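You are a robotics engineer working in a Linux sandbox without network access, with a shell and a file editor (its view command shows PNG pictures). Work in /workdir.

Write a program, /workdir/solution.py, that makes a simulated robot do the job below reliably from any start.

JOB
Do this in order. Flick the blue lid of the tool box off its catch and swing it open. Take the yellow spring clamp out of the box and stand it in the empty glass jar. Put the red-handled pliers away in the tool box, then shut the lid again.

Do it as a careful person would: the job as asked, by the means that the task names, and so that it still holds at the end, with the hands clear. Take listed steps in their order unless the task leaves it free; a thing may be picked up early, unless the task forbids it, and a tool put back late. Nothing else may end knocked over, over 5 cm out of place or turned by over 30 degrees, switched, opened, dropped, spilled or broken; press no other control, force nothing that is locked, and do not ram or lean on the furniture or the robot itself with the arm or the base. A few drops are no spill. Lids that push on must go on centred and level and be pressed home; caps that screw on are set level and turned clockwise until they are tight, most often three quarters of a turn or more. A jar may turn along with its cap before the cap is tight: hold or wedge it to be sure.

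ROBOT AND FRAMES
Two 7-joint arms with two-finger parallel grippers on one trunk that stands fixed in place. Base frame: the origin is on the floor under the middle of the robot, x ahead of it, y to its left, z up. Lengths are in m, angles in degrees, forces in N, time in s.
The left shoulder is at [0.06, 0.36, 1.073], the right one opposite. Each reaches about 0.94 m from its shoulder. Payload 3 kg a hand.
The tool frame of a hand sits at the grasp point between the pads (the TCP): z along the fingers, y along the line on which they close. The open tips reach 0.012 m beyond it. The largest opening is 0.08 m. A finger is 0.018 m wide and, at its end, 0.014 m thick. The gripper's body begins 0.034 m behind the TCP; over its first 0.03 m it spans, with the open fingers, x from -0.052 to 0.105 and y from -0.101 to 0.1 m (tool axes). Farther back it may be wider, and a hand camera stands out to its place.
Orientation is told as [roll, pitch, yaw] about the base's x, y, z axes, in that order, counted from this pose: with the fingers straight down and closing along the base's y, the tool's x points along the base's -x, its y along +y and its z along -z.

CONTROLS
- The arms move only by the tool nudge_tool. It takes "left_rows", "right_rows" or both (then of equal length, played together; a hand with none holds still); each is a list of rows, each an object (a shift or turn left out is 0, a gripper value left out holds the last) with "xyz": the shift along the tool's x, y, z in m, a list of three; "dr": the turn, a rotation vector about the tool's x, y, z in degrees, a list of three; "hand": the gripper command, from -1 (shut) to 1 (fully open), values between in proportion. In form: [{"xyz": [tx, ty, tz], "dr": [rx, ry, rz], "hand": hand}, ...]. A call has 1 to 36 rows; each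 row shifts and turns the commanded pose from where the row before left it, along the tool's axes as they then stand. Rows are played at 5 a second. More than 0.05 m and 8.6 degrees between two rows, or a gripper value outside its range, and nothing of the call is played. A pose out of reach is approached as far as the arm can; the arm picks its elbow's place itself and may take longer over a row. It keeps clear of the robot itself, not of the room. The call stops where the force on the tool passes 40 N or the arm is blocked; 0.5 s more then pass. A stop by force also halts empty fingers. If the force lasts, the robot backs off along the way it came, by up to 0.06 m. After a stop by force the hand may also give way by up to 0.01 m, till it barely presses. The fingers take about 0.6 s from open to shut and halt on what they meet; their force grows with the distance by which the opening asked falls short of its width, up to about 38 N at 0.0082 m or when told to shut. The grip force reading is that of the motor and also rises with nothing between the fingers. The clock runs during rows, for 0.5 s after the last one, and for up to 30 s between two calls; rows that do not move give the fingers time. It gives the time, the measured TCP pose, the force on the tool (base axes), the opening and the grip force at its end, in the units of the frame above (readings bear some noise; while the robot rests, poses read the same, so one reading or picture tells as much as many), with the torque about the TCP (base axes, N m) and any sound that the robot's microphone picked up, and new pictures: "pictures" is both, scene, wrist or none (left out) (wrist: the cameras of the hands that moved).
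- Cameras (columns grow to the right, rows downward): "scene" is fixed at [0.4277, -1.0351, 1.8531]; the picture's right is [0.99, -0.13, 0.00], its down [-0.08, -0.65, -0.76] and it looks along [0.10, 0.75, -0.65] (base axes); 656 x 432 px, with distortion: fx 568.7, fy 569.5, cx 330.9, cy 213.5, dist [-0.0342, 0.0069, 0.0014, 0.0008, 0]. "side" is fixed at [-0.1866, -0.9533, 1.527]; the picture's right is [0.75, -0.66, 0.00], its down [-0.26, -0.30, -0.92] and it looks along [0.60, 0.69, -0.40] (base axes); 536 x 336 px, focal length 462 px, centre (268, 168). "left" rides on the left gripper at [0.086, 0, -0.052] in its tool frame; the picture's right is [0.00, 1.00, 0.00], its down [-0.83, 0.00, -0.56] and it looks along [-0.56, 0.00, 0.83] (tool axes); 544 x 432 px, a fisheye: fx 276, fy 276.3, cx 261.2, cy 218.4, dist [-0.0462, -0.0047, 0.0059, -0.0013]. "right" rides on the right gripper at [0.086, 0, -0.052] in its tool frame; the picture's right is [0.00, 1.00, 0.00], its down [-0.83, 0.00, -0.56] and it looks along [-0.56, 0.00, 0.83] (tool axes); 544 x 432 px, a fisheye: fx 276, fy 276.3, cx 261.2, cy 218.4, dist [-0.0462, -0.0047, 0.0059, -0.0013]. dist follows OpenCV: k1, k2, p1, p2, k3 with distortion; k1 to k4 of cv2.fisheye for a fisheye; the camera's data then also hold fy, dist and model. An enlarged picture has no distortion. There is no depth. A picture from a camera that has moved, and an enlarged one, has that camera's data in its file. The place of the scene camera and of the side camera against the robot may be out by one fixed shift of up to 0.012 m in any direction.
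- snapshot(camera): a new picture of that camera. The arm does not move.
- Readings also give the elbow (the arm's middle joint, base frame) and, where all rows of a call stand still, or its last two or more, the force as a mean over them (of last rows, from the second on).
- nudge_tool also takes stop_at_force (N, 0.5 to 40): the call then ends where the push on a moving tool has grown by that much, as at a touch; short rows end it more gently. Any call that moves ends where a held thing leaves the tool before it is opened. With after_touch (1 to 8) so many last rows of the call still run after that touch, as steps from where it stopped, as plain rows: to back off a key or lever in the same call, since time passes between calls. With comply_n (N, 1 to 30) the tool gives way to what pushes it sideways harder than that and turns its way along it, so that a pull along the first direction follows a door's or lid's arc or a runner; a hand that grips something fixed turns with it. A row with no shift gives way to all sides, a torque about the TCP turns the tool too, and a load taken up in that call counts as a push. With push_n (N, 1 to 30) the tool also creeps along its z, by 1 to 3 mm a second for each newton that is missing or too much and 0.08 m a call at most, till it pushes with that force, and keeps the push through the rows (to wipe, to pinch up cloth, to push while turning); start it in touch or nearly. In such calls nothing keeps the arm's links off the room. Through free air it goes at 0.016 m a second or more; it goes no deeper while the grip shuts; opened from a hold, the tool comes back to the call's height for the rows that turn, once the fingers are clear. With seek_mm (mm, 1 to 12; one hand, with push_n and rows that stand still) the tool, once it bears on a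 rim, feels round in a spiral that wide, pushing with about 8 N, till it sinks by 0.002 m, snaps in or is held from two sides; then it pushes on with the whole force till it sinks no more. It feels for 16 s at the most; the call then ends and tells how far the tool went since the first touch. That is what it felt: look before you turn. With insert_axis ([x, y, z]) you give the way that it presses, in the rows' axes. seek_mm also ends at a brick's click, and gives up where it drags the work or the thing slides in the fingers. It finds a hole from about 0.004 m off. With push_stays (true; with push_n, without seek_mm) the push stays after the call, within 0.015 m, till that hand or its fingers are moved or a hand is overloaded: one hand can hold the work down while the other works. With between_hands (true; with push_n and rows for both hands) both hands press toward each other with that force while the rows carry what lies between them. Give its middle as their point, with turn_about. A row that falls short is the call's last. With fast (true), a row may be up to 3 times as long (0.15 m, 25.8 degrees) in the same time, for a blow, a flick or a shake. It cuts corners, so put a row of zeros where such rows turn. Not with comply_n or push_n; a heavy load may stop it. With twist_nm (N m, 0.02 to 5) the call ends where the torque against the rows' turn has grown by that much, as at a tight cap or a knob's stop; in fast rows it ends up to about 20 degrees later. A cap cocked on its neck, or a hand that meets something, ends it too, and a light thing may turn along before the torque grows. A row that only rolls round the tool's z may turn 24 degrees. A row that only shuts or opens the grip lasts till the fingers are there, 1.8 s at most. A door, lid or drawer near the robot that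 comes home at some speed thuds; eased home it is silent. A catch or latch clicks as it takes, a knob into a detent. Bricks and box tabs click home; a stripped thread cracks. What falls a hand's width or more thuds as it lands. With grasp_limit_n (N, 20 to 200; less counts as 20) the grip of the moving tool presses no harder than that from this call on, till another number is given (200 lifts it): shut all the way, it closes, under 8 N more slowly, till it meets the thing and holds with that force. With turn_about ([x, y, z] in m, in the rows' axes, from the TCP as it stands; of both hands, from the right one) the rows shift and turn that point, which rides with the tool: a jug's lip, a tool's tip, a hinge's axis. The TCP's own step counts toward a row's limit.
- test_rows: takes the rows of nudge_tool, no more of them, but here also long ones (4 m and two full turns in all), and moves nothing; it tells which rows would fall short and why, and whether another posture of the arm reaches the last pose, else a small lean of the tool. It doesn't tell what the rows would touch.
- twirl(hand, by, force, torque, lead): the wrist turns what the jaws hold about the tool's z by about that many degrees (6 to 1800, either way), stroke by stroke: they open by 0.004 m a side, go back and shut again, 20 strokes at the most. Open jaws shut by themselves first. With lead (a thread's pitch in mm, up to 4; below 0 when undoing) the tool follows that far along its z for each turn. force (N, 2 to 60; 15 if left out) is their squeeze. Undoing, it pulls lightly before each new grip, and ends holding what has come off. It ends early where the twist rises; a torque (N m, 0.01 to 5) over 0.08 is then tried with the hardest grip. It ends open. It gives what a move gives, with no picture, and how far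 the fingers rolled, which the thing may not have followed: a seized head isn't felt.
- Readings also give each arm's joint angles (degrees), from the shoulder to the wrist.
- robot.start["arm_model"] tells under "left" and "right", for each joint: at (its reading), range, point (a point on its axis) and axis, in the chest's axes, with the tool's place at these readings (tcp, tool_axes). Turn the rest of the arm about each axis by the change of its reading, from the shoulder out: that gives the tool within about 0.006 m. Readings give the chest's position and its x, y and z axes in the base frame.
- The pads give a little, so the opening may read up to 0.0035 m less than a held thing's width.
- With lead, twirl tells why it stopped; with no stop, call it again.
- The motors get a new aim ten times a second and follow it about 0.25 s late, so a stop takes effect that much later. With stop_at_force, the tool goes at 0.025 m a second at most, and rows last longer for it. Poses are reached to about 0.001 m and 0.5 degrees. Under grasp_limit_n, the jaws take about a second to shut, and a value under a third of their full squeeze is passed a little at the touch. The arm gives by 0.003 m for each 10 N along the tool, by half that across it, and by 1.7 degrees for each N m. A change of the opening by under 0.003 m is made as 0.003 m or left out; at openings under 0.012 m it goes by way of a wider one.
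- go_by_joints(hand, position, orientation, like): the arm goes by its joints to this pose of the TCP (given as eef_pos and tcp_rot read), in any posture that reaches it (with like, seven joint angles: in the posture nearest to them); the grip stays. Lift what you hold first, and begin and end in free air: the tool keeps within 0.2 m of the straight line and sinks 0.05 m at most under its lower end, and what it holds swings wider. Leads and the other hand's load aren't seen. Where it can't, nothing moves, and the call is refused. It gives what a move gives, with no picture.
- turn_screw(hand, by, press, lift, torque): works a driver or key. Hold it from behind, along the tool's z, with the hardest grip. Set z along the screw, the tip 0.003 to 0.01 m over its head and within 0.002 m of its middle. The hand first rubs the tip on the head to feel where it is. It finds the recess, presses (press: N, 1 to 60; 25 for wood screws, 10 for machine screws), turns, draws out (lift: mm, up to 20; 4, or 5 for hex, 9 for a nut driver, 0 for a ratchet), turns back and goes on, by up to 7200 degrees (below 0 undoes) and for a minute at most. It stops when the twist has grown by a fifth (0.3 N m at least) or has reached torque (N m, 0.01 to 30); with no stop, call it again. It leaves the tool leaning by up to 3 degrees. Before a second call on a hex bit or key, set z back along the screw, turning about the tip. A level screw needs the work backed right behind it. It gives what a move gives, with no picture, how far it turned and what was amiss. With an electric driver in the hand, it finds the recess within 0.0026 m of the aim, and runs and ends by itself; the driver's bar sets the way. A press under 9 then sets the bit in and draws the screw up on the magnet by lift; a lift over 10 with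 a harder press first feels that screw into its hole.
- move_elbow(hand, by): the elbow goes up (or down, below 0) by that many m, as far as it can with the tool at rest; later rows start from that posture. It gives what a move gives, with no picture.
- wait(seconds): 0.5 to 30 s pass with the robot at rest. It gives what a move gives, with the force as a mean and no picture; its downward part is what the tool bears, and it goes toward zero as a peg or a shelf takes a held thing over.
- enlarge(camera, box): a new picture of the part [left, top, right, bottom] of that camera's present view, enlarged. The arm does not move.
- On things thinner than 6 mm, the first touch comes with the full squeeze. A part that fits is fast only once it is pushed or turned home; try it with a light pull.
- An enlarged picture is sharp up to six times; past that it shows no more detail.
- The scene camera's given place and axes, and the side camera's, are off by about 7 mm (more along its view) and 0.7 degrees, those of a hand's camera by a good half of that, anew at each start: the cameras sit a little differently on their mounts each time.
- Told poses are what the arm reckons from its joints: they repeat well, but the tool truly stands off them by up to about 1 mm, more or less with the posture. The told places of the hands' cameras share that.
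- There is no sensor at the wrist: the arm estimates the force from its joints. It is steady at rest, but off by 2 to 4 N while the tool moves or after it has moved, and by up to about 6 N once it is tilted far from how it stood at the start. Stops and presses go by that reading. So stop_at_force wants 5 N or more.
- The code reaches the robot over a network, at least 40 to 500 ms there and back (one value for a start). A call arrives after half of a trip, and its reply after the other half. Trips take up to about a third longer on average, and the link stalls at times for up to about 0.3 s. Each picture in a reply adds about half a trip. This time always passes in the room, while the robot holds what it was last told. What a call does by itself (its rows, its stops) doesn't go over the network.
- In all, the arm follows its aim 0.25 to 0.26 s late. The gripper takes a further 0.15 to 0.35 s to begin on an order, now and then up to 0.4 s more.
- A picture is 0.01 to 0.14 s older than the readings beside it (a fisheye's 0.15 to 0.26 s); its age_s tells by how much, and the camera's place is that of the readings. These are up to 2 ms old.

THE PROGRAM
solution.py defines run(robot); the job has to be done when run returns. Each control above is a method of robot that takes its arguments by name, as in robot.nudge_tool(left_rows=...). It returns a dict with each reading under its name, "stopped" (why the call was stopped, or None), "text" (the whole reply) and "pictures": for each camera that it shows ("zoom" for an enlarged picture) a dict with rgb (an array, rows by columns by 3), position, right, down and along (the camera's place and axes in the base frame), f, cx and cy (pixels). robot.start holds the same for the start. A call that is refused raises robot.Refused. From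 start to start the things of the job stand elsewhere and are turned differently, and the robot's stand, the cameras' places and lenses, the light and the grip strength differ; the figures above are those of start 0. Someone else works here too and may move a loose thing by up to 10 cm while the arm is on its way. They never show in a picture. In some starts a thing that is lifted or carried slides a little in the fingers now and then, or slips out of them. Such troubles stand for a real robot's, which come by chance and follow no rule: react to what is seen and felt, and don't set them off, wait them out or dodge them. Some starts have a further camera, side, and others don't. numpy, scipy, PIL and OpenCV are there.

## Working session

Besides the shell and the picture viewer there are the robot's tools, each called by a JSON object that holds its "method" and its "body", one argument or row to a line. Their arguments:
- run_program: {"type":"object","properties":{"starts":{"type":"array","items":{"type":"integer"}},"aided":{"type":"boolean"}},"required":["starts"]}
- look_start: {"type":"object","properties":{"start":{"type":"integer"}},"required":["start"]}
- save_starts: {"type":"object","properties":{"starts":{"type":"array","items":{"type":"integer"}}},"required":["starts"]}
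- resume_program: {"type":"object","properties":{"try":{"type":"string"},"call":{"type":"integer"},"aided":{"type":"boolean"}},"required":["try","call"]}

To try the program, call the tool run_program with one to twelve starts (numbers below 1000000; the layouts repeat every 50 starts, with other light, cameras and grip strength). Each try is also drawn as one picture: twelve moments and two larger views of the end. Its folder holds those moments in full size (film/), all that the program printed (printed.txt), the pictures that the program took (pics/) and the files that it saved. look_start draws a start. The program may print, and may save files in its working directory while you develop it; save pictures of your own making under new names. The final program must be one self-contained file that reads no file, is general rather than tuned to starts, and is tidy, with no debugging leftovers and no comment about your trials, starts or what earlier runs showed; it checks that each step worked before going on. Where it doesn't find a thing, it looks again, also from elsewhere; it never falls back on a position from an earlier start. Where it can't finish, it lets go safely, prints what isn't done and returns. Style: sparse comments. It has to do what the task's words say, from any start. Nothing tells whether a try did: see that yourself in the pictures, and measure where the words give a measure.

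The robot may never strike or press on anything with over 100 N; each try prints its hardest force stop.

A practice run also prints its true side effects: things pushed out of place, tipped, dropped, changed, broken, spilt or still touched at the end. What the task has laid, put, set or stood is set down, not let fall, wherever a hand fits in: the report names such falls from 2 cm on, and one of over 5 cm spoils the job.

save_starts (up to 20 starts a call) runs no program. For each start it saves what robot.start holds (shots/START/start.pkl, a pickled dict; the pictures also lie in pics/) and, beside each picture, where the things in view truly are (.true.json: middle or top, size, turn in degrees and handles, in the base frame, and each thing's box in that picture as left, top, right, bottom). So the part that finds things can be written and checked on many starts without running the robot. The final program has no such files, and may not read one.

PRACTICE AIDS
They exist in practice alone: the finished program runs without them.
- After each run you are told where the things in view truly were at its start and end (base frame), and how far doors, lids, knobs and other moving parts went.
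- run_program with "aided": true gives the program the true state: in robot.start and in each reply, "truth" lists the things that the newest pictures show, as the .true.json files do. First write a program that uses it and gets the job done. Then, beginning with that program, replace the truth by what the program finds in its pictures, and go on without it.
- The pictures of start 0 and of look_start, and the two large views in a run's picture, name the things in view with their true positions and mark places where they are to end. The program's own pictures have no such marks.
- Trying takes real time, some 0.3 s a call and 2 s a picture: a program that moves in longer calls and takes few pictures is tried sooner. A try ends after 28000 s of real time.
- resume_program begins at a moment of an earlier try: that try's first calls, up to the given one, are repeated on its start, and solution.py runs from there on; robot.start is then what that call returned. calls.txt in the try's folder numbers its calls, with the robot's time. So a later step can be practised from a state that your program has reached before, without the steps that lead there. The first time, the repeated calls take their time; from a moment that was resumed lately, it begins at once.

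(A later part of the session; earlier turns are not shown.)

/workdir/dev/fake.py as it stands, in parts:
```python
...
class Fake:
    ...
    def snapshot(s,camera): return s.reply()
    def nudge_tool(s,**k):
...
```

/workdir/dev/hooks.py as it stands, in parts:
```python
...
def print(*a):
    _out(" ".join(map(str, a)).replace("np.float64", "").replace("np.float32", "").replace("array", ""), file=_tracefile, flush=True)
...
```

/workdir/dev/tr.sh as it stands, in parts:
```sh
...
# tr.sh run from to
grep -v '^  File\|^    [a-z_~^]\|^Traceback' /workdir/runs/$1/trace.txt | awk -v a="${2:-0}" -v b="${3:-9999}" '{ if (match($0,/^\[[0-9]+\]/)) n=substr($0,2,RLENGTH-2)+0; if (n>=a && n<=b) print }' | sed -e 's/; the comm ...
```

View /workdir/start0/pics/000_scene.png

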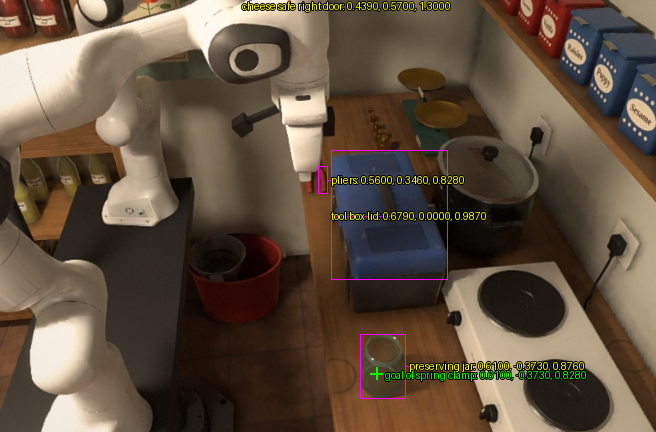

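```bash
cd /workdir && ls runs/022_start0 runs/023_start3; sed -e 's/; the commanded pose is now the measured one//; s/  */ /g; s/ (the readings are from after the stop)//' runs/022_start0/printed.txt | cut -c1-230 | head -190
```

```text
runs/022_start0:
calls.txt
film
film.png
log.pkl
pics
printed.txt
solution.py

runs/023_start3:
calls.txt
film
film.png
log.pkl
pics
printed.txt
solution.py
trace.txt
== survey
 > find_shut_box [] (array([ 0.6828, -0.0109, 0. ]), np.float32(0.6649815))
 > find_jar [] (array([ 0.6068, -0.3719]), np.float64(0.06374248436519078))
 > find_lying ['pliers'] (array([ 0.5519, 0.3267, 86.125 ]), np.float32(0.9333447))
== open_lid
 plan 5 ['right', 'left'] ('left', array([ 34., 17., 22., 139., -124., 81., -25.]), None) 2.0 s
 plan 54 ['right'] ('right', array([ 2., -54., -6., 133., -5., 101., -2.]), None) 0.2 s
[1] nudge right t=5.4 [0.2997, -0.4, 1.2697] [0.1, -0.1, 0.0] F [0.9, 0.0, -0.4] op 0.0801 0.0 q [2, -55, -6, 134, -5, 101, -2]
 plan 5 ['left'] ('left', array([ 34., 17., 22., 139., -124., 81., -25.]), None) 1.2 s
[2] nudge left t=12.9 [0.4927, -0.012, 0.9646] [119.0, 90.0, -61.0] F [-0.9, 0.8, 0.8] op 0.0801 0.0 q [34, 17, 22, 139, -124, 81, -24]
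[3] nudge left t=14.9 [0.493, -0.0115, 0.9647] [81.2, 89.9, -98.7] F [-0.7, 0.9, 1.0] op 0.0 27.0 q [34, 17, 22, 139, -124, 81, -24]
[4] look left tool box lid: [0.679, 0.0, 0.987] now=-0.0; preserving jar: [0.61, -0.373, 0.876] yaw=-143.0 tilt=0 foot_top_z=[0.82, 0.932]; pliers: [0.56, 0.346, 0.828] yaw=86.0 tilt=1 foot_top_z=[0.818, 0.837]; tool box: [0.68, 0
 > fit_box 1 [] (array([ 0.6805, 0.0012, -0.3209]), np.float64(0.08787170545048398), np.float64(0.8))
== flick
[5] nudge left t=17.8 [0.5456, 0.0013, 0.8849] [108.1, 89.8, -72.1] F [-0.7, 0.1, -0.2] op 0.0 26.5 q [33, 31, 17, 131, -133, 84, -19]
[6] nudge left t=19.8 [0.5663, 0.0015, 0.8845] [91.3, 89.9, -88.9] F [-1.2, 0.8, 0.5] op 0.0 27.8 q [32, 32, 16, 129, -134, 82, -20]
[7] nudge left t=21.2 [0.5687, 0.0015, 0.9735] [23.3, 89.7, -156.9] F [-1.7, 0.5, -3.1] op 0.0 27.4 q [31, 19, 16, 132, -131, 73, -25]
[8] nudge left t=24.2 [0.5653, 0.0015, 0.9293] [92.7, 89.9, -87.5] F [-0.5, 0.9, 1.4] op 0.0 27.3 q [32, 26, 16, 131, -133, 78, -22]
[9] nudge left t=26.0 [0.4905, 0.0023, 0.965] [79.0, 89.8, -101.2] F [-0.8, 0.0, 0.2] op 0.0 27.0 q [35, 15, 20, 141, -124, 80, -23]
[10] look left tool box lid: [0.684, 0.0, 0.991] now=2.4; spring clamp: [0.681, -0.022, 0.835] yaw=180.0 tilt=0 foot_top_z=[0.823, 0.848]; preserving jar: [0.61, -0.373, 0.876] yaw=-143.0 tilt=0 foot_top_z=[0.82, 0.932]; pliers: [
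 > fit_box 2 [] (array([ 0.6829, 0.0011, -0.6514]), np.float64(2.355050262161591), np.float64(0.7833333333333333))
 plan 4 ['right', 'left'] ('left', array([ 33., 17., 18., 137., -128., 76., -24.]), 0.45) 1.6 s
 plan 4 ['left'] ('left', array([ 33., 17., 18., 137., -128., 76., -24.]), 0.45) 0.9 s
[11] nudge left t=30.6 [0.5281, 0.0025, 0.9653] [5.0, 89.0, -175.6] F [-2.2, -0.6, 0.1] op 0.0 27.5 q [33, 17, 18, 137, -128, 76, -24]
[12] nudge left t=32.6 [0.5293, 0.003, 0.9652] [6.2, 89.0, -174.4] F [-1.9, 0.0, 0.7] op 0.0797 0.0 q [33, 17, 18, 137, -128, 76, -24]
[13] look left tool box lid: [0.684, 0.0, 0.991] now=2.4; spring clamp: [0.681, -0.022, 0.835] yaw=180.0 tilt=0 foot_top_z=[0.823, 0.848]; preserving jar: [0.61, -0.373, 0.876] yaw=-143.0 tilt=0 foot_top_z=[0.82, 0.932]; pliers: [
 > fit_box 3 [] (array([ 0.6832, 0.0012, -0.5516]), np.float64(2.5259480560708027), np.float64(0.6833333333333333))
== pinch_tab
[14] nudge left t=34.7 [0.5441, 0.0026, 0.9654] [5.5, 89.0, -175.1] F [-1.4, 0.7, 1.1] op 0.0797 0.2 q [32, 18, 17, 135, -130, 74, -24]
[15] nudge left t=36.9 [0.5683, 0.0024, 0.9646] [1.6, 89.0, -178.9] F [-4.5, 1.4, 1.7] op 0.0797 0.3 q [31, 20, 16, 132, -132, 73, -25]
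[16] nudge left t=38.8 [0.5686, 0.0016, 0.9646] [-1.4, 88.9, 178.2] F [-4.4, -0.3, 1.4] op 0.0699 38.3 q [31, 20, 16, 132, -132, 73, -25]
[17] nudge left t=46.6 [0.8295, 0.0014, 1.1626] [0.5, 43.3, -179.8] F [-1.4, 0.5, 4.4] op 0.0699 38.1 q [14, 40, 21, 63, -45, 45, -131]
[18] nudge left t=49.8 [0.8299, 0.0015, 1.1625] [0.5, 43.2, -179.8] F [-2.0, 1.0, -0.4] op 0.0799 0.1 q [14, 40, 21, 63, -45, 46, -131]
[19] nudge left t=51.4 [0.7822, 0.0009, 1.1829] [0.4, 42.9, 179.7] F [-1.4, 0.4, -0.7] op 0.0799 0.0 q [12, 30, 22, 76, -44, 44, -128]
[20] look left tool box lid: [0.841, 0.002, 1.038] now=103.7; spring clamp: [0.667, -0.02, 0.835] yaw=180.0 tilt=0 foot_top_z=[0.823, 0.848]; preserving jar: [0.61, -0.373, 0.876] yaw=-143.0 tilt=0 foot_top_z=[0.82, 0.932]; pliers
 > fit_box 4 [] (array([ 0.6728, 0.0043, -0.1732]), np.float64(102.68884991739729), np.float64(0.8214285714285714))
== move_clamp
== take_clamp
 plan 34 ['right', 'left'] ('right', array([ 29., -0., -41., 119., 27., 50., -73.]), np.float64(44.6790532044903)) 0.6 s
 plan 54 ['left'] ('left', array([ 1., -54., 7., 133., 6., 101., -39.]), None) 0.2 s
[21] nudge left t=58.1 [0.3001, 0.3003, 1.2685] [0.0, -0.3, -45.0] F [1.2, -0.4, -0.3] op 0.0799 0.1 q [1, -54, 6, 134, 6, 100, -39]
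 plan 6 ['right'] ('right', array([ 17., 31., 19., 77., -10., 73., 37.]), None) 0.2 s
[22] nudge right t=62.4 [0.6669, 0.0051, 1.06] [-0.1, 0.1, -0.1] F [-0.7, -1.6, -0.3] op 0.0801 0.0 q [18, 31, 18, 77, -10, 73, 36]
[23] look right tool box lid: [0.841, 0.002, 1.038] now=103.7; spring clamp: [0.667, -0.02, 0.835] yaw=180.0 tilt=0 foot_top_z=[0.823, 0.848]; preserving jar: [0.61, -0.373, 0.876] yaw=-143.0 tilt=0 foot_top_z=[0.82, 0.932]; plier
 > fit_box 5 [] (array([0.6655, 0.0045, 0.2397]), np.float64(105.00289129773748), np.float64(0.8333333333333334))
 > find_lying 5 ['clamp'] (array([ 0.6988, 0.0018, 179.75 ]), np.float32(0.741075))
== hover
 plan 22 ['right'] ('right', array([ 18., 35., 16., 85., -14., 58., 38.]), '') 0.3 s
[24] nudge right t=65.5 [0.6858, 0.0028, 0.9794] [-0.1, -5.0, 0.0] F [-0.9, -1.0, -0.2] op 0.0801 0.1 q [18, 35, 16, 85, -14, 58, 38]
[25] nudge right t=66.7 [0.6859, 0.0027, 0.9796] [-0.1, -5.0, 0.0] F [-1.1, -0.7, -0.1] op 0.0801 0.0 q [18, 35, 16, 85, -14, 58, 38]
[26] look right tool box lid: [0.841, 0.002, 1.038] now=103.7; spring clamp: [0.667, -0.02, 0.835] yaw=180.0 tilt=0 foot_top_z=[0.823, 0.848]; preserving jar: [0.61, -0.373, 0.876] yaw=-143.0 tilt=0 foot_top_z=[0.82, 0.932]; plier
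 > find_lying 6 ['clamp'] (array([ 0.698 , 0.0018, 179.375 ]), np.float32(0.78488445))
[27] nudge right t=69.4 [0.6979, 0.0027, 0.8893] [-0.2, -4.9, -0.5] F [-1.8, -0.5, 1.6] op 0.0801 0.1 q [19, 43, 14, 84, -16, 50, 39]
[28] look right tool box lid: [0.841, 0.002, 1.038] now=103.7; spring clamp: [0.667, -0.02, 0.835] yaw=180.0 tilt=0 foot_top_z=[0.823, 0.848]; preserving jar: [0.61, -0.373, 0.876] yaw=-143.0 tilt=0 foot_top_z=[0.82, 0.932]; plier
 > find_lying 7 ['clamp'] (array([ 0.6985, 0.0017, 179.75 ]), np.float32(0.71018475))
[29] nudge right t=71.8 [0.6907, 0.0023, 0.8675] [-0.2, -5.0, 0.0] F [-0.7, -0.8, 1.0] op 0.0801 0.1 q [20, 44, 13, 86, -16, 47, 40]
[30] nudge right t=74.0 [0.6915, 0.0029, 0.8399] [-0.1, -5.0, 0.0] F [-0.5, -0.7, 1.5] op 0.0801 0.0 q [20, 47, 13, 86, -17, 45, 40]
[31] nudge right t=75.6 [0.6978, 0.0021, 0.8404] [-0.1, -5.0, 0.0] F [-2.1, -0.3, -0.3] op 0.0801 0.0 q [20, 48, 13, 84, -16, 46, 39]
[32] nudge right t=77.2 [0.6977, 0.0022, 0.8404] [-0.1, -5.0, 0.0] F [-1.9, -0.4, -0.2] op 0.0682 10.0 q [20, 48, 13, 84, -16, 46, 39] stopped in row 2 (right hand): the held thing left the tool
[33] nudge right t=78.6 [0.6977, 0.0022, 0.8404] [-0.1, -5.0, 0.0] F [-2.1, -0.3, -0.1] op 0.0682 9.9 q [20, 48, 13, 84, -16, 46, 39]
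[34] nudge right t=80.7 [0.6981, 0.0015, 0.8896] [-0.1, -5.1, -0.1] F [-0.8, 0.3, -3.4] op 0.0682 10.6 q [20, 43, 13, 84, -15, 50, 38]
[35] nudge right t=82.7 [0.686, 0.0014, 0.979] [-0.1, -5.0, 0.0] F [0.6, 0.2, -1.5] op 0.0682 9.8 q [19, 34, 15, 85, -13, 58, 38]
[36] look right tool box lid: [0.842, 0.002, 1.038] now=103.9; spring clamp: [0.659, -0.019, 0.956] yaw=-176.0 tilt=25 foot_top_z=[0.913, 1.0]; preserving jar: [0.61, -0.373, 0.876] yaw=-143.0 tilt=0 foot_top_z=[0.82, 0.932]; plie
 > find_held 8 ['clamp'] (array([ 0.0011, -0. , 0.0013]), array([-17.25 , 0.1875, 0. ]), np.float64(0.755103556060791))
 plan 1 ['right'] ('right', array([ 23., 14., 12., 103., -24., 45., 48.]), None) 0.2 s
[37] nudge right t=86.0 [0.6454, 0.0048, 1.0994] [0.0, -25.1, 0.1] F [-0.9, 1.4, 0.2] op 0.0682 9.8 q [23, 14, 12, 103, -24, 45, 49]
 plan 34 ['right'] ('right', array([ 1., -5., -12., 126., 23., 42., -56.]), np.float64(29.679053204490298)) 0.5 s
[38] nudge right t=91.3 [0.6259, -0.447, 1.0994] [0.0, -25.2, 29.7] F [-0.4, 1.3, 0.2] op 0.0682 9.5 q [2, -5, -14, 127, 23, 42, -56]
[39] look right tool box lid: [0.842, 0.002, 1.038] now=103.9; spring clamp: [0.621, -0.474, 1.068] yaw=-146.0 tilt=46 foot_top_z=[1.005, 1.132]; preserving jar: [0.61, -0.373, 0.876] yaw=-143.0 tilt=0 foot_top_z=[0.82, 0.932]; pl
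 > find_jar 9 [] (array([ 0.6069, -0.3714]), np.float64(0.06749288808731806))
[40] nudge right t=95.3 [0.6056, -0.3723, 1.0618] [-1.1, -72.4, 30.4] F [-0.5, 1.9, 1.6] op 0.0682 10.6 q [14, -9, -21, 143, 119, 38, -141]
[41] look right tool box lid: [0.842, 0.002, 1.038] now=103.9; spring clamp: [0.626, -0.385, 1.028] yaw=-19.0 tilt=93 foot_top_z=[0.95, 1.105]; preserving jar: [0.61, -0.373, 0.876] yaw=-143.0 tilt=0 foot_top_z=[0.82, 0.932]; plie
 > find_held 10 ['clamp'] (array([ 0.0001, -0. , 0.0005]), array([-16. , 0.5625, -0.0041]), np.float64(0.6785623240470886))
[42] nudge right t=97.5 [0.6055, -0.3715, 1.0602] [-1.5, -73.8, 30.9] F [-1.0, 2.2, 2.8] op 0.068 10.2 q [14, -9, -21, 143, 120, 40, -143]
[43] look right tool box lid: [0.842, 0.002, 1.038] now=103.9; spring clamp: [0.627, -0.384, 1.027] yaw=-9.0 tilt=95 foot_top_z=[0.949, 1.105]; preserving jar: [0.61, -0.373, 0.876] yaw=-143.0 tilt=0 foot_top_z=[0.82, 0.932]; plie
 > find_held 11 ['clamp'] (array([0.0031, 0. , 0.0038]), array([-20.7502, 0.5609, 0.0425]), np.float64(0.6551061495780944))
[44] nudge right t=99.7 [0.6043, -0.3724, 1.0595] [-1.7, -69.0, 31.2] F [-0.5, 2.8, 2.6] op 0.068 9.4 q [14, -9, -20, 142, 115, 35, -138]
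[45] nudge right t=102.7 [0.6042, -0.3735, 1.0142] [-1.8, -69.0, 31.2] F [-0.9, 1.7, 3.7] op 0.0682 10.8 q [13, -4, -21, 143, 121, 40, -145]
[46] look right tool box lid: [0.842, 0.002, 1.038] now=103.9; spring clamp: [0.623, -0.388, 0.98] yaw=-63.0 tilt=90 foot_top_z=[0.903, 1.057]; preserving jar: [0.61, -0.373, 0.876] yaw=-143.0 tilt=0 foot_top_z=[0.82, 0.932]; plie
 > find_jar 12 [] (array([ 0.6069, -0.3739]), np.float64(0.053771233558654784))
[47] nudge right t=107.6 [0.6036, -0.3754, 0.9448] [-2.4, -69.4, 31.6] F [-3.1, -0.8, 12.7] op 0.0672 6.7 q [12, 7, -21, 143, 128, 49, -154]
[48] nudge right t=109.8 [0.6033, -0.3756, 0.9446] [-2.6, -69.3, 31.8] F [-0.9, 2.7, 3.3] op 0.0801 0.1 q [12, 7, -21, 143, 128, 49, -154]
[49] nudge right t=112.0 [0.5607, -0.3983, 0.9406] [-1.7, -69.0, 31.0] F [0.7, 2.1, 2.3] op 0.0801 0.0 q [9, 2, -24, 150, 124, 51, -155]
[50] look right tool box lid: [0.842, 0.002, 1.038] now=103.9; spring clamp: [0.622, -0.391, 0.911] yaw=-54.0 tilt=91 foot_top_z=[0.834, 0.989]; preserving jar: [0.61, -0.373, 0.876] yaw=-144.0 tilt=0 foot_top_z=[0.82, 0.932]; pli
[51] nudge right t=114.7 [0.5611, -0.3988, 1.0608] [-1.6, -68.8, 30.8] F [0.2, 2.3, 2.4] op 0.0801 0.0 q [10, -17, -20, 149, 110, 36, -137]
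== stow_pliers
== hover
 plan 220 ['right', 'left'] ('left', array([ 9., -2., -5., 136., -0., 46., -90.]), '') 0.7 s
 plan 54 ['right'] ('right', array([-18., -54., 4., 133., 4., 101., -60.]), None) 0.2 s
[52] nudge right t=119.0 [0.2992, -0.4004, 1.2711] [-0.1, -0.1, 44.4] F [0.4, -1.0, -1.7] op 0.0801 0.0 q [-20, -54, 5, 133, 4, 101, -61]
 plan 220 ['left'] ('left', array([ 9., -2., -5., 136., -0., 46., -90.]), '') 0.4 s
[53] nudge left t=122.8 [0.5533, 0.3265, 0.9729] [0.2, -0.1, -94.0] F [-0.5, -0.3, -0.3] op 0.0799 0.2 q [10, -1, -6, 136, 0, 45, -90]
[54] nudge left t=124.0 [0.5533, 0.3266, 0.9732] [0.2, -0.1, -93.9] F [-0.6, -0.5, -0.2] op 0.0799 0.0 q [10, -2, -6, 136, 0, 45, -90]
[55] look left tool box lid: [0.842, 0.002, 1.038] now=103.9; spring clamp: [0.622, -0.391, 0.911] yaw=-54.0 tilt=91 foot_top_z=[0.834, 0.989]; preserving jar: [0.61, -0.373, 0.876] yaw=-144.0 tilt=0 foot_top_z=[0.82, 0.932]; plie
 > find_lying 14 ['pliers'] (array([ 0.5535, 0.3312, 86.125 ]), np.float32(0.8973573))
[56] nudge left t=127.0 [0.5543, 0.33, 0.883] [0.2, -0.1, -93.9] F [-1.4, -0.9, 0.3] op 0.0799 0.1 q [9, 9, -5, 139, 2, 32, -92]
[57] look left tool box lid: [0.842, 0.002, 1.038] now=103.9; spring clamp: [0.622, -0.391, 0.911] yaw=-54.0 tilt=91 foot_top_z=[0.834, 0.989]; preserving jar: [0.61, -0.373, 0.876] yaw=-144.0 tilt=0 foot_top_z=[0.82, 0.932]; plie
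 > find_lying 15 ['pliers'] (array([ 0.5534, 0.3306, 86.125 ]), np.float32(0.86083525))
[58] nudge left t=129.3 [0.5542, 0.3301, 0.8613] [0.2, -0.1, -93.9] F [-1.0, -1.3, 1.6] op 0.0799 0.0 q [9, 12, -5, 139, 2, 29, -92]
[59] nudge left t=131.6 [0.5546, 0.3291, 0.833] [0.2, -0.1, -93.9] F [-0.8, -0.7, 0.7] op 0.0799 0.0 q [8, 17, -4, 138, 3, 25, -93]
[60] nudge left t=132.8 [0.5546, 0.3291, 0.8332] [0.2, -0.1, -93.9] F [-0.9, -0.6, 0.6] op 0.0799 0.2 q [8, 17, -4, 138, 3, 25, -93]
[61] nudge left t=135.1 [0.5547, 0.3291, 0.8331] [0.2, -0.1, -93.9] F [-0.8, -0.9, 0.6] op 0.0525 37.4 q [8, 17, -4, 138, 3, 25, -93]
[62] nudge left t=137.4 [0.5545, 0.3295, 0.8831] [0.2, -0.1, -93.8] F [-0.7, -0.6, -3.0] op 0.0525 37.7 q [8, 9, -5, 139, 2, 32, -92]
[63] nudge left t=139.4 [0.5538, 0.3297, 0.9725] [0.2, -0.1, -93.9] F [0.4, -0.6, -3.2] op 0.0525 38.0 q [8, -1, -5, 136, 0, 45, -90]
[64] look left tool box lid: [0.842, 0.002, 1.038] now=103.9; spring clamp: [0.622, -0.391, 0.911] yaw=-54.0 tilt=91 foot_top_z=[0.834, 0.989]; preserving jar: [0.61, -0.373, 0.876] yaw=-144.0 tilt=0 foot_top_z=[0.82, 0.932]; plie
 > find_held 16 ['pliers'] (array([-0.0025, 0.0002, 0.0052]), array([-0.75 , -4.3125, 0. ]), np.float64(0.670541033744812))
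 plan 180 ['left'] ('left', array([ 23., 30., 9., 83., -6., 67., -101.]), None) 0.3 s
[65] nudge left t=144.5 [0.6675, 0.0064, 1.0272] [0.2, 0.8, -133.7] F [-0.7, -0.7, -3.0] op 0.0525 37.8 q [23, 30, 10, 83, -6, 67, -100]
[66] look left tool box lid: [0.842, 0.002, 1.038] now=103.9; spring clamp: [0.622, -0.391, 0.911] yaw=-54.0 tilt=91 foot_top_z=[0.834, 0.989]; preserving jar: [0.61, -0.373, 0.876] yaw=-144.0 tilt=0 foot_top_z=[0.82, 0.932]; plie
 > fit_box 17 [] (array([ 0.6679, 0.0092, -0.2156]), np.float64(104.98932321622264), np.float64(0.7586206896551724))
[67] look left tool box lid: [0.842, 0.002, 1.038] now=103.9; spring clamp: [0.622, -0.391, 0.911] yaw=-54.0 tilt=91 foot_top_z=[0.834, 0.989]; preserving jar: [0.61, -0.373, 0.876] yaw=-144.0 tilt=0 foot_top_z=[0.82, 0.932]; plie
 > find_held 18 ['pliers'] (array([-0.002 , 0.0002, 0.006 ]), array([0.7443, 0.7515, 0.1128]), np.float64(0.4748424643039703))
 plan 180 ['left'] ('left', array([ 21., 29., 11., 84., -5., 67., -105.]), None) 0.4 s
[68] nudge left t=147.8 [0.6655, 0.0102, 1.0284] [0.4, -0.9, -137.5] F [-1.4, -1.0, -2.4] op 0.0525 37.8 q [21, 29, 11, 84, -5, 67, -105]
[69] nudge left t=151.3 [0.6666, 0.0095, 0.8572] [0.4, -0.8, -137.5] F [0.0, -0.2, -1.7] op 0.0524 37.5 q [23, 42, 8, 90, -6, 49, -104]
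[70] nudge left t=153.6 [0.6665, 0.0091, 0.8367] [0.2, -0.7, -137.4] F [-1.0, 0.2, 4.2] op 0.0524 37.4 q [23, 44, 8, 90, -7, 47, -104]
[71] nudge left t=155.7 [0.6663, 0.0092, 0.8368] [0.3, -0.8, -137.5] F [0.6, 0.5, 1.4] op 0.0683 0.1 q [23, 44, 8, 90, -7, 47, -104]
[72] nudge left t=157.5 [0.6663, 0.0098, 0.8674] [0.3, -0.8, -137.5] F [0.3, -1.0, -0.7] op 0.0683 0.2 q [22, 40, 9, 90, -6, 50, -104]
[73] nudge left t=159.7 [0.6665, 0.0102, 1.0278] [0.2, -0.8, -137.5] F [-0.4, -0.8, -0.6] op 0.0683 0.1 q [21, 30, 11, 84, -5, 67, -105]
[74] look left tool box lid: [0.842, 0.002, 1.038] now=104.0; spring clamp: [0.622, -0.391, 0.911] yaw=-54.0 tilt=91 foot_top_z=[0.834, 0.989]; preserving jar: [0.61, -0.373, 0.876] yaw=-144.0 tilt=0 foot_top_z=[0.82, 0.932]; plie
 > find_lying 19 ['pliers'] (array([ 0.6663, 0.011 , 43. ]), np.float32(0.8907831))
== shut_lid
 plan 4 ['right', 'left'] ('left', array([ 23., 27., 7., 78., -35., 40., -132.]), 0.45) 1.7 s
 plan 4 ['left'] ('left', array([ 23., 27., 7., 78., -35., 40., -132.]), 0.45) 1.1 s
[75] nudge left t=166.4 [0.7842, 0.008, 1.1835] [0.0, 42.8, 179.9] F [-1.2, 0.3, -0.3] op 0.0683 0.0 q [22, 28, 8, 78, -35, 41, -132]
[76] nudge left t=168.3 [0.784, 0.008, 1.1834] [0.1, 42.8, -180.0] F [-0.9, 0.4, 0.1] op 0.0801 0.1 q [22, 28, 8, 78, -35, 41, -132]
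[77] look left tool box lid: [0.842, 0.002, 1.038] now=104.0; spring clamp: [0.622, -0.391, 0.911] yaw=-54.0 tilt=91 foot_top_z=[0.834, 0.989]; preserving jar: [0.61, -0.373, 0.876] yaw=-144.0 tilt=0 foot_top_z=[0.82, 0.932]; plie
 > fit_box 20 [] (array([ 0.6719, 0.0043, -0.0774]), np.float64(103.13004986909723), np.float64(0.7857142857142857))
== pinch_tab
[78] nudge left t=170.6 [0.8145, 0.004, 1.178] [0.3, 43.7, -179.8] F [-1.7, 0.5, -0.1] op 0.0801 0.1 q [22, 34, 8, 68, -35, 42, -134]
[79] nudge left t=172.7 [0.8314, 0.0037, 1.1604] [0.3, 43.8, -179.8] F [-2.1, 0.2, -0.6] op 0.0801 0.0 q [22, 38, 7, 64, -35, 42, -135]
[80] nudge left t=174.5 [0.8321, 0.0031, 1.1601] [0.4, 43.8, -179.8] F [-0.9, 0.3, -0.3] op 0.0699 37.4 q [22, 39, 7, 64, -35, 42, -135]
[81] nudge left t=182.3 [0.5664, 0.0011, 0.9658] [11.5, 89.0, -168.7] F [-5.5, 1.6, 2.3] op 0.0699 37.4 q [52, 19, -5, 131, -128, 68, -22]
[82] nudge left t=183.8 [0.5669, 0.0006, 0.964] [29.7, 89.6, -150.4] F [-3.4, 0.7, 6.3] op 0.0699 37.7 q [52, 20, -5, 131, -128, 69, -21]
[83] nudge left t=185.2 [0.5667, 0.0007, 0.9613] [150.6, 89.6, -29.6] F [-4.9, 1.4, 9.4] op 0.0699 38.1 q [52, 21, -5, 131, -128, 70, -21]
[84] nudge left t=186.8 [0.5664, 0.0005, 0.9578] [168.0, 89.0, -12.1] F [-5.5, 1.8, 8.2] op 0.0699 37.4 q [52, 21, -5, 131, -129, 71, -20] heard: click
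[85] nudge left t=188.2 [0.5664, 0.0006, 0.9564] [171.6, 88.6, -8.5] F [-6.6, 3.2, 14.5] op 0.0699 38.0 q [52, 22, -5, 131, -129, 72, -20]
[86] nudge left t=189.6 [0.5664, 0.0006, 0.9562] [173.6, 88.0, -6.5] F [-8.6, 5.4, 21.5] op 0.0699 38.4 q [53, 22, -5, 131, -129, 73, -20]
[87] nudge left t=191.5 [0.5665, 0.0006, 0.9564] [167.7, 89.1, -12.4] F [-3.7, 1.1, 5.7] op 0.0699 37.6 q [52, 22, -5, 131, -129, 71, -20]
[88] nudge left t=193.6 [0.5665, 0.0007, 0.9563] [167.4, 89.1, -12.6] F [-0.5, 0.9, -0.4] op 0.0797 0.1 q [52, 21, -5, 131, -128, 71, -20]
[89] nudge left t=195.2 [0.5278, 0.0001, 0.9543] [159.4, 89.6, -20.7] F [0.3, 0.2, -0.5] op 0.0797 0.0 q [54, 19, -3, 136, -125, 74, -20]
[90] nudge left t=196.5 [0.5253, 0.0019, 0.9558] [12.6, 90.0, -167.5] F [0.5, 0.2, 0.3] op 0.0797 0.0 q [54, 18, -3, 136, -125, 74, -20]
[91] look left tool box lid: [0.682, 0.001, 0.987] now=-0.0; spring clamp: [0.622, -0.391, 0.911] yaw=-54.0 tilt=91 foot_top_z=[0.834, 0.989]; preserving jar: [0.61, -0.373, 0.876] yaw=-144.0 tilt=0 foot_top_z=[0.82, 0.932]; plier
 > fit_box 21 [] (array([0.6849, 0.0005, 0.3119]), np.float64(-0.2120883166352996), np.float64(0.8))
 plan 54 ['left'] ('left', array([ 10., -53., 2., 133., 2., 100., 56.]), None) 0.2 s
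[92] go_by left t=199.8 [0.4797, 0.0796, 1.0555] [82.8, 51.5, -71.3] F [0.6, 0.3, 0.2] op 0.0797 0.1 q [54, -1, 1, 143, -95, 80, 0]
[93] go_by left t=201.7 [0.3928, 0.1606, 1.1065] [75.0, 20.0, -49.8] F [1.4, -0.7, 0.3] op 0.0797 0.1 q [36, -20, 23, 149, -64, 86, 20]
[94] go_by left t=203.7 [0.3632, 0.2769, 1.1768] [42.2, -7.7, -0.3] F [1.5, 0.5, -0.2] op 0.0797 0.1 q [24, -36, 12, 141, -31, 94, 38]
[95] go_by left t=205.8 [0.2995, 0.3002, 1.2704] [-0.2, -0.1, 45.0] F [0.2, -0.5, -1.1] op 0.0797 0.0 q [8, -54, 3, 133, 2, 100, 56]
```

```bash
cd /workdir && for s in 2 22 27 3 43 45; do echo "#### $s"; tail -n 40 runs/023_start$s/trace.txt | grep -v '^  File\|^    [a-z_~^]\|^Traceback' | tail -n 7 | sed -e 's/; the commanded pose is now the measured one//; s/  */ /g; s/ (the readings are from after the stop)//' | cut -c1-250; done; cat runs/024_start0/trace.txt | cut -c1-220 | tail -30; cat dev/x1.py
```

```text
#### 2
[59] nudge left t=101.1 [0.6251, 0.2747, 0.8354] [0.0, 44.8, 143.8] F [2.1, -1.6, 2.0] op 0.0802 0.1 q [2, 24, 7, 126, 122, 20, 34]
[60] nudge left t=103.0 [0.6251, 0.2759, 0.837] [-0.4, 44.9, 143.5] F [2.3, -0.5, 3.3] op 0.0589 35.9 q [2, 24, 7, 126, 122, 20, 33]
[61] nudge left t=104.3 [0.6246, 0.275, 0.8544] [-0.2, 44.8, 143.6] F [1.3, -0.8, -0.3] op 0.0 28.9 q [2, 22, 8, 128, 119, 19, 37] stopped in row 3 (left hand): the held thing left the tool
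 ~~~~~~~~~~~~~~~~^^
 ~~~~~~~~~^^^^^^^^^^^^^^^^^^^^^^^^^^^^^^
<run_path>.Trouble: the left arm stopped in row 3 (left hand): the held thing left the tool

#### 22
 > fit_box 20 [] (([0.7189, 0.0505, 0.2261]), (104.8294085993176), (0.76))
== pinch_tab
[83] nudge right t=166.5 [0.8559, 0.0509, 1.1621] [-0.2, 74.4, -180.0] F [0.0, -1.2, 3.1] op 0.0795 0.0 q [10, 51, 37, 58, -107, 40, -91]
[84] nudge right t=168.3 [0.8752, 0.0544, 1.1546] [-0.1, 74.0, -178.7] F [-13.8, -3.1, 2.9] op 0.0795 0.3 q [12, 58, 37, 48, -106, 37, -97]
[85] nudge right t=170.3 [0.8772, 0.0534, 1.1561] [-1.5, 74.1, 178.7] F [-6.2, 2.4, 3.5] op 0.0 19.5 q [12, 58, 37, 47, -105, 38, -97]
<run_path>.Trouble: the fingers missed the lid's tab

#### 27
[34] nudge right t=72.0 [0.6973, -0.0012, 0.8408] [-0.2, -5.0, -0.6] F [-0.5, 2.9, 0.0] op 0.0798 0.0 q [-103, -84, 101, 80, 81, 75, -1]
[35] nudge right t=73.7 [0.6975, -0.0015, 0.8406] [-0.3, -5.0, -0.7] F [-1.3, 2.7, 0.6] op 0.0616 11.5 q [-103, -84, 101, 80, 81, 75, -1] stopped in row 2 (right hand): the held thing left the tool
[36] nudge right t=74.8 [0.6976, -0.0014, 0.8406] [-0.3, -5.0, -0.7] F [-1.2, 2.3, 0.5] op 0.0616 11.6 q [-103, -84, 101, 80, 81, 75, -1] stopped in row 2 (right hand): the held thing left the tool
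[37] nudge right t=75.9 [0.6969, -0.0016, 0.8598] [-0.2, -5.1, -0.7] F [-2.4, 1.6, -1.3] op 0.0614 11.3 q [-102, -82, 100, 80, 80, 76, -1] stopped in row 3 (right hand): the held thing left the tool
 ~~~~~~~~~~~~~~~^^
<run_path>.Trouble: the right arm stopped in row 3 (right hand): the held thing left the tool

#### 3
 plan 180 ['left'] ('left', ([ 40., 42., -14., 67., -15., 64., 77.]), None) 0.3 s
[72] nudge left t=138.2 [0.7565, 0.0135, 1.0291] [0.1, -24.2, 40.7] F [-1.9, 0.9, -1.6] op 0.0526 37.6 q [40, 42, -14, 67, -15, 64, 77]
[73] nudge left t=141.4 [0.7561, 0.0128, 0.8658] [-0.5, -24.4, 41.0] F [-11.5, 3.1, 11.1] op 0.0504 30.4 q [40, 53, -14, 73, -16, 48, 83]
[74] nudge left t=142.5 [0.7561, 0.0128, 0.8655] [-0.9, -24.3, 41.1] F [-12.6, 4.5, 18.9] op 0.0504 38.1 q [40, 53, -14, 73, -16, 48, 83]
[75] nudge left t=144.2 [0.7576, 0.0156, 0.8468] [1.0, -24.4, 39.4] F [-2.9, 1.5, -0.8] op 0.013 38.2 q [40, 55, -14, 72, -16, 48, 82] stopped in row 1 (left hand): the held thing left the tool
<run_path>.Trouble: the left arm stopped in row 1 (left hand): the held thing left the tool

#### 43
 > fit_box 2 [] (([ 0.5171, -0.4478, -43.6824]), (1.8812010875709517), (0.5))
 plan 4 ['right', 'left'] None 1.2 s
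 ~~~~~~~~~~^^^^^^^^^^^^^^^^^^^^^^^^^^^^^^^^^^^^^^
 ~~~~~~~~~~~~~~^^^^^^^^^^^^^^^^^
 ~~~~~~~~~~~^^^^^^^^^^^^^^^^^^^^^^^^^^^^^^^^^^^^^^^^^^^^^^^^^^^^^^^^
<run_path>.OutOfReach: no arm can get there without touching something

#### 45
<run_path>.OutOfReach: no arm can get there without touching something

During handling of the above exception, another exception occurred:

 ~~~~~~~~~~~~~~~~^^
<run_path>.Trouble: the left arm stopped in row 3 (left hand): the force on the tool passed its limit at 52 N

[17] look left 
[18] nudge left t=34.7 [0.5459, 0.0613, 0.9314] [112.9, 89.7, -67.3] F [-0.8, 0.8, 1.5] op 0.0 29.4 q [29, 19, 15, 141, -136, 79, -17]
[19] nudge left t=36.0 [0.5688, 0.0623, 0.9312] [106.7, 89.8, -73.4] F [-2.4, -0.1, -0.4] op 0.0 29.9 q [28, 21, 14, 138, -138, 77, -18]
[20] nudge left t=38.9 [0.585, 0.0614, 0.9314] [105.9, 89.7, -74.4] F [-6.1, 0.7, 1.2] op 0.0 29.5 q [28, 22, 13, 136, -139, 76, -18]
[21] nudge left t=40.4 [0.547, 0.0617, 0.932] [101.6, 89.7, -78.6] F [-0.9, 0.1, 0.6] op 0.0 29.1 q [29, 19, 15, 141, -136, 78, -17]
[22] look left lid: [0.699, -0.002, 0.987] now=-0.0; box: [0.7, -0.002, 0.881] yaw=-91.0 tilt=0 foot=[0.82, 0.943]
[23] look left 
[24] nudge left t=43.5 [0.5494, 0.0013, 0.9317] [107.1, 89.8, -73.0] F [-1.1, 1.0, 1.0] op 0.0 29.4 q [32, 24, 17, 133, -131, 79, -22]
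[25] nudge left t=44.8 [0.5724, 0.0021, 0.9323] [106.9, 89.8, -73.2] F [-1.0, 0.1, 0.3] op 0.0 29.2 q [31, 26, 16, 130, -133, 77, -22]
[26] nudge left t=47.9 [0.5864, 0.001, 0.9318] [120.5, 89.7, -60.0] F [-9.4, 2.1, 1.6] op 0.0 29.3 q [31, 27, 15, 128, -135, 76, -23]
[27] nudge left t=49.3 [0.5504, 0.0018, 0.9318] [101.2, 89.8, -79.0] F [-0.9, 1.1, 0.4] op 0.0 29.6 q [33, 24, 17, 133, -132, 79, -22]
[28] look left lid: [0.702, -0.003, 0.987] now=-0.0; box: [0.703, -0.003, 0.881] yaw=-91.0 tilt=0 foot=[0.82, 0.943]
[29] look left 
[30] nudge left t=52.6 [0.5528, 0.0619, 0.8848] [111.5, 89.7, -68.7] F [-0.5, 0.5, 0.1] op 0.0 29.3 q [31, 27, 13, 138, -138, 83, -14]
[31] nudge left t=53.9 [0.575, 0.0621, 0.8842] [108.2, 89.8, -72.0] F [-1.7, 0.2, 0.6] op 0.0 29.5 q [30, 29, 12, 135, -140, 81, -15]
[32] nudge left t=57.3 [0.5967, 0.0623, 0.8846] [109.8, 89.6, -70.4] F [-6.8, 3.0, 1.2] op 0.0 29.4 q [29, 30, 11, 132, -141, 79, -15]
[33] nudge left t=58.8 [0.5533, 0.062, 0.8847] [94.1, 89.8, -86.1] F [-0.7, -0.4, 0.5] op 0.0 29.5 q [30, 28, 14, 138, -138, 83, -15]
[34] look left lid: [0.707, -0.006, 0.987] now=-0.0; box: [0.708, -0.006, 0.881] yaw=-93.0 tilt=0 foot=[0.82, 0.943]
[35] look left 
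[36] nudge left t=61.9 [0.5586, 0.0018, 0.9493] [84.6, 89.9, -95.5] F [-0.9, 1.1, 0.6] op 0.0 29.8 q [32, 22, 17, 133, -132, 77, -23]
[37] nudge left t=63.1 [0.5802, 0.002, 0.9497] [107.4, 89.8, -72.8] F [-1.1, 0.1, 0.3] op 0.0 29.4 q [31, 24, 16, 130, -133, 75, -24]
[38] nudge left t=66.0 [0.5877, 0.0026, 0.9497] [96.2, 89.8, -84.2] F [-26.4, 9.0, 5.5] op 0.0 29.4 q [30, 24, 15, 129, -134, 74, -24]
[39] nudge left t=67.4 [0.5588, 0.002, 0.9494] [102.8, 89.8, -77.4] F [0.7, 0.6, 0.0] op 0.0 29.5 q [32, 22, 17, 133, -132, 77, -23]
[40] look left lid: [0.709, -0.007, 0.987] now=-0.0; box: [0.71, -0.007, 0.881] yaw=-94.0 tilt=0 foot=[0.82, 0.943]
[41] look left 
[42] nudge left t=70.6 [0.5606, 0.0619, 0.9564] [104.5, 89.8, -75.8] F [-1.3, -0.2, 0.0] op 0.0 29.4 q [29, 16, 14, 140, -136, 75, -19]
[43] nudge left t=71.8 [0.5825, 0.0616, 0.9566] [110.6, 89.8, -69.6] F [-2.1, 0.7, 0.5] op 0.0 29.3 q [28, 18, 13, 137, -138, 73, -20]
[44] nudge left t=74.7 [0.5979, 0.0618, 0.9567] [94.3, 89.8, -85.9] F [-5.8, 1.8, 2.8] op 0.0 30.1 q [27, 19, 12, 135, -139, 72, -20]
[45] nudge left t=76.1 [0.5601, 0.0624, 0.9562] [101.3, 89.8, -78.9] F [-0.5, 0.9, 0.4] op 0.0 29.6 q [29, 16, 14, 140, -136, 75, -19]
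[46] look left 

def _run(robot):
    job = Job(robot); job.survey(); hand = job.face_box()
    job.note_room(job.box)
    def pivot():
        r = robot.snapshot(camera=hand.side); return _truth(r)["tool box lid"]["pivot"][0]
    box = job.box.copy()
    for y, z in ((0, 0.95), (0.06, 0.957), (0.06, 0.932), (0.0, 0.932), (0.06, 0.885), (0.0, 0.95), (0.06, 0.957)):
        p = pivot(); box[0] = p - 0.106
        hand.move(pose_at(box, [-0.15, y, z], FACING))
        hand.move(pose_at(box, [-0.128, y, z], FACING))
        hand.follow([pose_at(box, [-0.110 if z > 0.9 else -0.105, y, z], FACING)], step=0.002)
        tip = hand.pose()[0][0] + 0.012
        hand.move(pose_at(box, [-0.15, y, z], FACING))
        l = _truth(robot.snapshot(camera=hand.side))["tool box lid"]
        _out(y, z, "tip rel hinge", round(tip - l["pivot"][0] + l["axis"][0] * -y, 4), l["axis"], l["pivot"])
```

```bash
cd /workdir && cat > solution.py <<'EOF'
import numpy as np
def run(robot):
    def say(tag, r):
        T={t["name"]:t for t in r.get("truth") or []}
        c=T.get("spring clamp",{})
        print(tag, r["clock"], r["right_eef_pos"], r["right_opening"], r["right_finger_force"], r["stopped"], c.get("centre"), c.get("tilt"), c.get("foot_top_z"))
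    def grip(w):
        say(f"grip {w}", robot.nudge_tool(right_rows=[{"hand": w/0.04-1}]*2))
    def lift(d,n):
        say(f"lift {d}", robot.nudge_tool(right_rows=[{"xyz":[0,0,-d/n]}]*n))
    for k in range(3):
        grip(0.063); grip(0.063); grip(0.069); lift(0.002,4); lift(-0.002,4); grip(0.08)
    grip(0.063); grip(0.069)
    say("look", robot.snapshot(camera="right"))
    lift(0.05,5); lift(0.09,5)
    say("look", robot.snapshot(camera="right"))
    grip(0.058); lift(0.01,5); 
    say("look", robot.snapshot(camera="right"))
    grip(0.0); lift(0.01,5)
    say("look", robot.snapshot(camera="right"))
    grip(0.069); lift(-0.01,5)
    say("look", robot.snapshot(camera="right"))
EOF
sed -n 30,38p runs/023_start27/calls.txt | cut -c1-200
```

```text
30 66.5 s nudge_tool
31 66.9 s snapshot
32 68.5 s nudge_tool
33 70.5 s nudge_tool
34 72.0 s nudge_tool
35 73.7 s nudge_tool
36 74.8 s nudge_tool
37 75.9 s nudge_tool
```

{"method": "resume_program", "body": {
  "try": "023_start27",
  "call": 34,
  "aided": true
}}

```text
start 27: the program crashed; ended at 106 s after 21 calls; force stops 0; side effects: spring clamp is still touched; spring clamp/arm is still touched; picture: runs/026_start27/film.png
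truly, at the start (base frame, m): tool box lid middle [0.679, 0.0, 0.987], turned to -0.0 degrees (shut 0.0, open 105.0); preserving jar middle [0.592, -0.41, 0.876], turned -92.0 degrees; pliers middle [0.55, 0.325, 0.828], turned 93.0 degrees; cheese safe right door middle [0.439, 0.57, 1.3], turned to 0.0 degrees (shut 0.0, open 95.0)
truly, at the end (base frame, m): tool box lid middle [0.842, -0.002, 1.037], turned to 105.0 degrees (shut 0.0, open 105.0); spring clamp middle [0.666, -0.024, 0.835], turned -178.0 degrees; preserving jar middle [0.592, -0.41, 0.876], turned -92.0 degrees; pliers middle [0.55, 0.325, 0.828], turned 93.0 degrees; tool box top [0.667, -0.002, 0.824], turned -90.0 degrees; tool box middle [0.667, -0.002, 0.881], turned -90.0 degrees; cheese safe right door middle [0.439, 0.57, 1.3], turned to 0.0 degrees (shut 0.0, open 95.0); cheese safe left door middle [0.141, 0.57, 1.3], turned to 0.0 degrees (shut 0.0, open 95.0); left hot plate heat dial middle [0.793, -0.265, 0.863], turned to 210.0 degrees (shut 210.0, open 0.0); slow cooker middle [0.963, 0.09, 0.91], turned -90.0 degrees; slow cooker lid middle [0.963, 0.09, 1.025], turned -90.0 degrees; wheel of hard cheese middle [0.26, 0.69, 1.096], turned 180.0 degrees; hot plate middle [0.934, -0.38, 0.862], turned -90.0 degrees
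truly, parts that move: tool box lid turns from 0 (shut) to 105 (open) degrees: -0 at the start, -0 to 105 on the way, 105 at the end; cheese safe right door turns from 0 (shut) to 95 (open) degrees: 0 at the start, 0 to 0 on the way, 0 at the end; cheese safe left door turns from 0 (shut) to 95 (open) degrees: 0 at the start, 0 to 0 on the way, 0 at the end; left hot plate heat dial turns from 210 (shut) to 0 (open) degrees: 210 at the start, 210 to 210 on the way, 210 at the end
]
lift -0.002 80.0 [0.6975, -0.0017, 0.8411] 0.069 9.7 None [0.665, -0.023, 0.836] 0 [0.824, 0.848]
grip 0.08 81.7 [0.6975, -0.0017, 0.8411] 0.08 0.0 None [0.666, -0.024, 0.835] 0 [0.823, 0.848]
grip 0.063 83.2 [0.6975, -0.0017, 0.8411] 0.0619 11.7 stopped in row 2 (right hand): the held thing left the tool; the commanded pose is now the measured one [0.664, -0.023, 0.835] 0 [0.823, 0.848]
grip 0.063 84.5 [0.6975, -0.0017, 0.8411] 0.0619 11.3 None [0.664, -0.023, 0.835] 0 [0.823, 0.848]
grip 0.069 85.9 [0.6976, -0.0017, 0.8411] 0.0679 10.0 None [0.665, -0.023, 0.835] 0 [0.823, 0.848]
lift 0.002 87.6 [0.6976, -0.0018, 0.8426] 0.0679 10.0 None [0.665, -0.024, 0.836] 0 [0.824, 0.848]
lift -0.002 89.3 [0.6978, -0.0017, 0.8414] 0.0679 10.7 None [0.665, -0.024, 0.835] 0 [0.823, 0.848]
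grip 0.08 91.0 [0.6978, -0.0017, 0.8414] 0.0798 0.0 None [0.666, -0.024, 0.835] 0 [0.823, 0.848]
grip 0.063 92.6 [0.6979, -0.0018, 0.8414] 0.0623 11.1 stopped in row 2 (right hand): the held thing left the tool; the commanded pose is now the measured one [0.665, -0.023, 0.835] 0 [0.823, 0.848]
grip 0.063 93.9 [0.6979, -0.0018, 0.8414] 0.0623 11.2 None [0.665, -0.023, 0.835] 0 [0.823, 0.848]
grip 0.069 96.0 [0.6979, -0.0017, 0.8414] 0.0676 10.2 None [0.665, -0.023, 0.835] 0 [0.823, 0.848]
lift 0.002 97.6 [0.6981, -0.0017, 0.8429] 0.0676 10.0 None [0.665, -0.024, 0.836] 0 [0.824, 0.848]
lift -0.002 99.3 [0.6979, -0.0019, 0.842] 0.0676 9.9 None [0.665, -0.024, 0.835] 0 [0.824, 0.847]
grip 0.08 100.8 [0.6979, -0.0019, 0.842] 0.0796 0.1 None [0.667, -0.024, 0.835] 0 [0.823, 0.848]
grip 0.063 102.5 [0.6979, -0.002, 0.8419] 0.0621 11.8 stopped in row 2 (right hand): the held thing left the tool; the commanded pose is now the measured one [0.665, -0.023, 0.835] 0 [0.823, 0.848]
grip 0.069 104.9 [0.698, -0.0019, 0.8419] 0.0626 11.5 None [0.665, -0.023, 0.835] 0 [0.823, 0.848]
Traceback (most recent call last):
  File "solution.py", line 14, in run
    say("look", robot.snapshot(camera="right"))
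    ~~~^^^^^^^^^^^^^^^^^^^^^^^^^^^^^^^^^^^^^^^^
  File "solution.py", line 6, in say
    print(tag, r["clock"], r["right_eef_pos"], r["right_opening"], r["right_finger_force"], r["stopped"], c.get("centre"), c.get("tilt"), c.get("foot_top_z"))
               ~^^^^^^^^^
KeyError: 'clock'
```

```bash
cd /workdir && head -8 runs/026_start27/printed.txt | cut -c1-220; cat > solution.py <<'EOF'
import numpy as np
def run(robot):
    def say(tag, r):
        T={t["name"]:t for t in r.get("truth") or []}
        c=T.get("spring clamp",{})
        print(tag, r.get("clock"), r.get("right_eef_pos"), r.get("right_opening"), r.get("right_finger_force"), (r["stopped"] or "")[:58], c.get("centre"), c.get("tilt"), c.get("foot_top_z"))
    def grip(w,n=2,**k):
        say(f"grip {w} x{n}", robot.nudge_tool(right_rows=[{"hand": w/0.04-1}]*n,**k))
    def lift(d,n):
        say(f"lift {d}", robot.nudge_tool(right_rows=[{"xyz":[0,0,-d/n]}]*n))
    for k in range(4):
        grip(0.069,1); lift(0.0,3); grip(0.08,1)
    for k in range(3):
        say("ramp", robot.nudge_tool(right_rows=[{"hand": w/0.04-1} for w in (0.076,0.0725,0.069)])); lift(0.0,3); grip(0.08,1)
    for k in range(3):
        grip(0.069,1,grasp_limit_n=20); lift(0.0,3); grip(0.08,1)
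    grip(0.063,1,grasp_limit_n=200); grip(0.063,1); grip(0.069,1)
    say("look", robot.snapshot(camera="right"))
    lift(0.05,5); lift(0.09,5)
    say("look", robot.snapshot(camera="right"))
    grip(0.058); lift(0.01,5); 
    say("look", robot.snapshot(camera="right"))
    grip(0.0); lift(0.01,5)
    say("look", robot.snapshot(camera="right"))
    grip(0.069); lift(-0.01,5)
    say("look", robot.snapshot(camera="right"))
EOF
```

```text
grip 0.063 73.7 [0.6974, -0.0015, 0.8405] 0.0626 11.2 stopped in row 2 (right hand): the held thing left the tool; the commanded pose is now the measured one [0.664, -0.023, 0.835] 0 [0.823, 0.848]
grip 0.063 75.0 [0.6974, -0.0015, 0.8405] 0.0626 11.2 None [0.664, -0.023, 0.835] 0 [0.823, 0.848]
grip 0.069 76.6 [0.6974, -0.0015, 0.8405] 0.069 9.3 None [0.665, -0.023, 0.835] 0 [0.823, 0.848]
lift 0.002 78.3 [0.6975, -0.0017, 0.8421] 0.069 9.9 None [0.665, -0.023, 0.836] 0 [0.824, 0.849]
lift -0.002 80.0 [0.6975, -0.0017, 0.8411] 0.069 9.7 None [0.665, -0.023, 0.836] 0 [0.824, 0.848]
grip 0.08 81.7 [0.6975, -0.0017, 0.8411] 0.08 0.0 None [0.666, -0.024, 0.835] 0 [0.823, 0.848]
grip 0.063 83.2 [0.6975, -0.0017, 0.8411] 0.0619 11.7 stopped in row 2 (right hand): the held thing left the tool; the commanded pose is now the measured one [0.664, -0.023, 0.835] 0 [0.823, 0.848]
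grip 0.063 84.5 [0.6975, -0.0017, 0.8411] 0.0619 11.3 None [0.664, -0.023, 0.835] 0 [0.823, 0.848]
```

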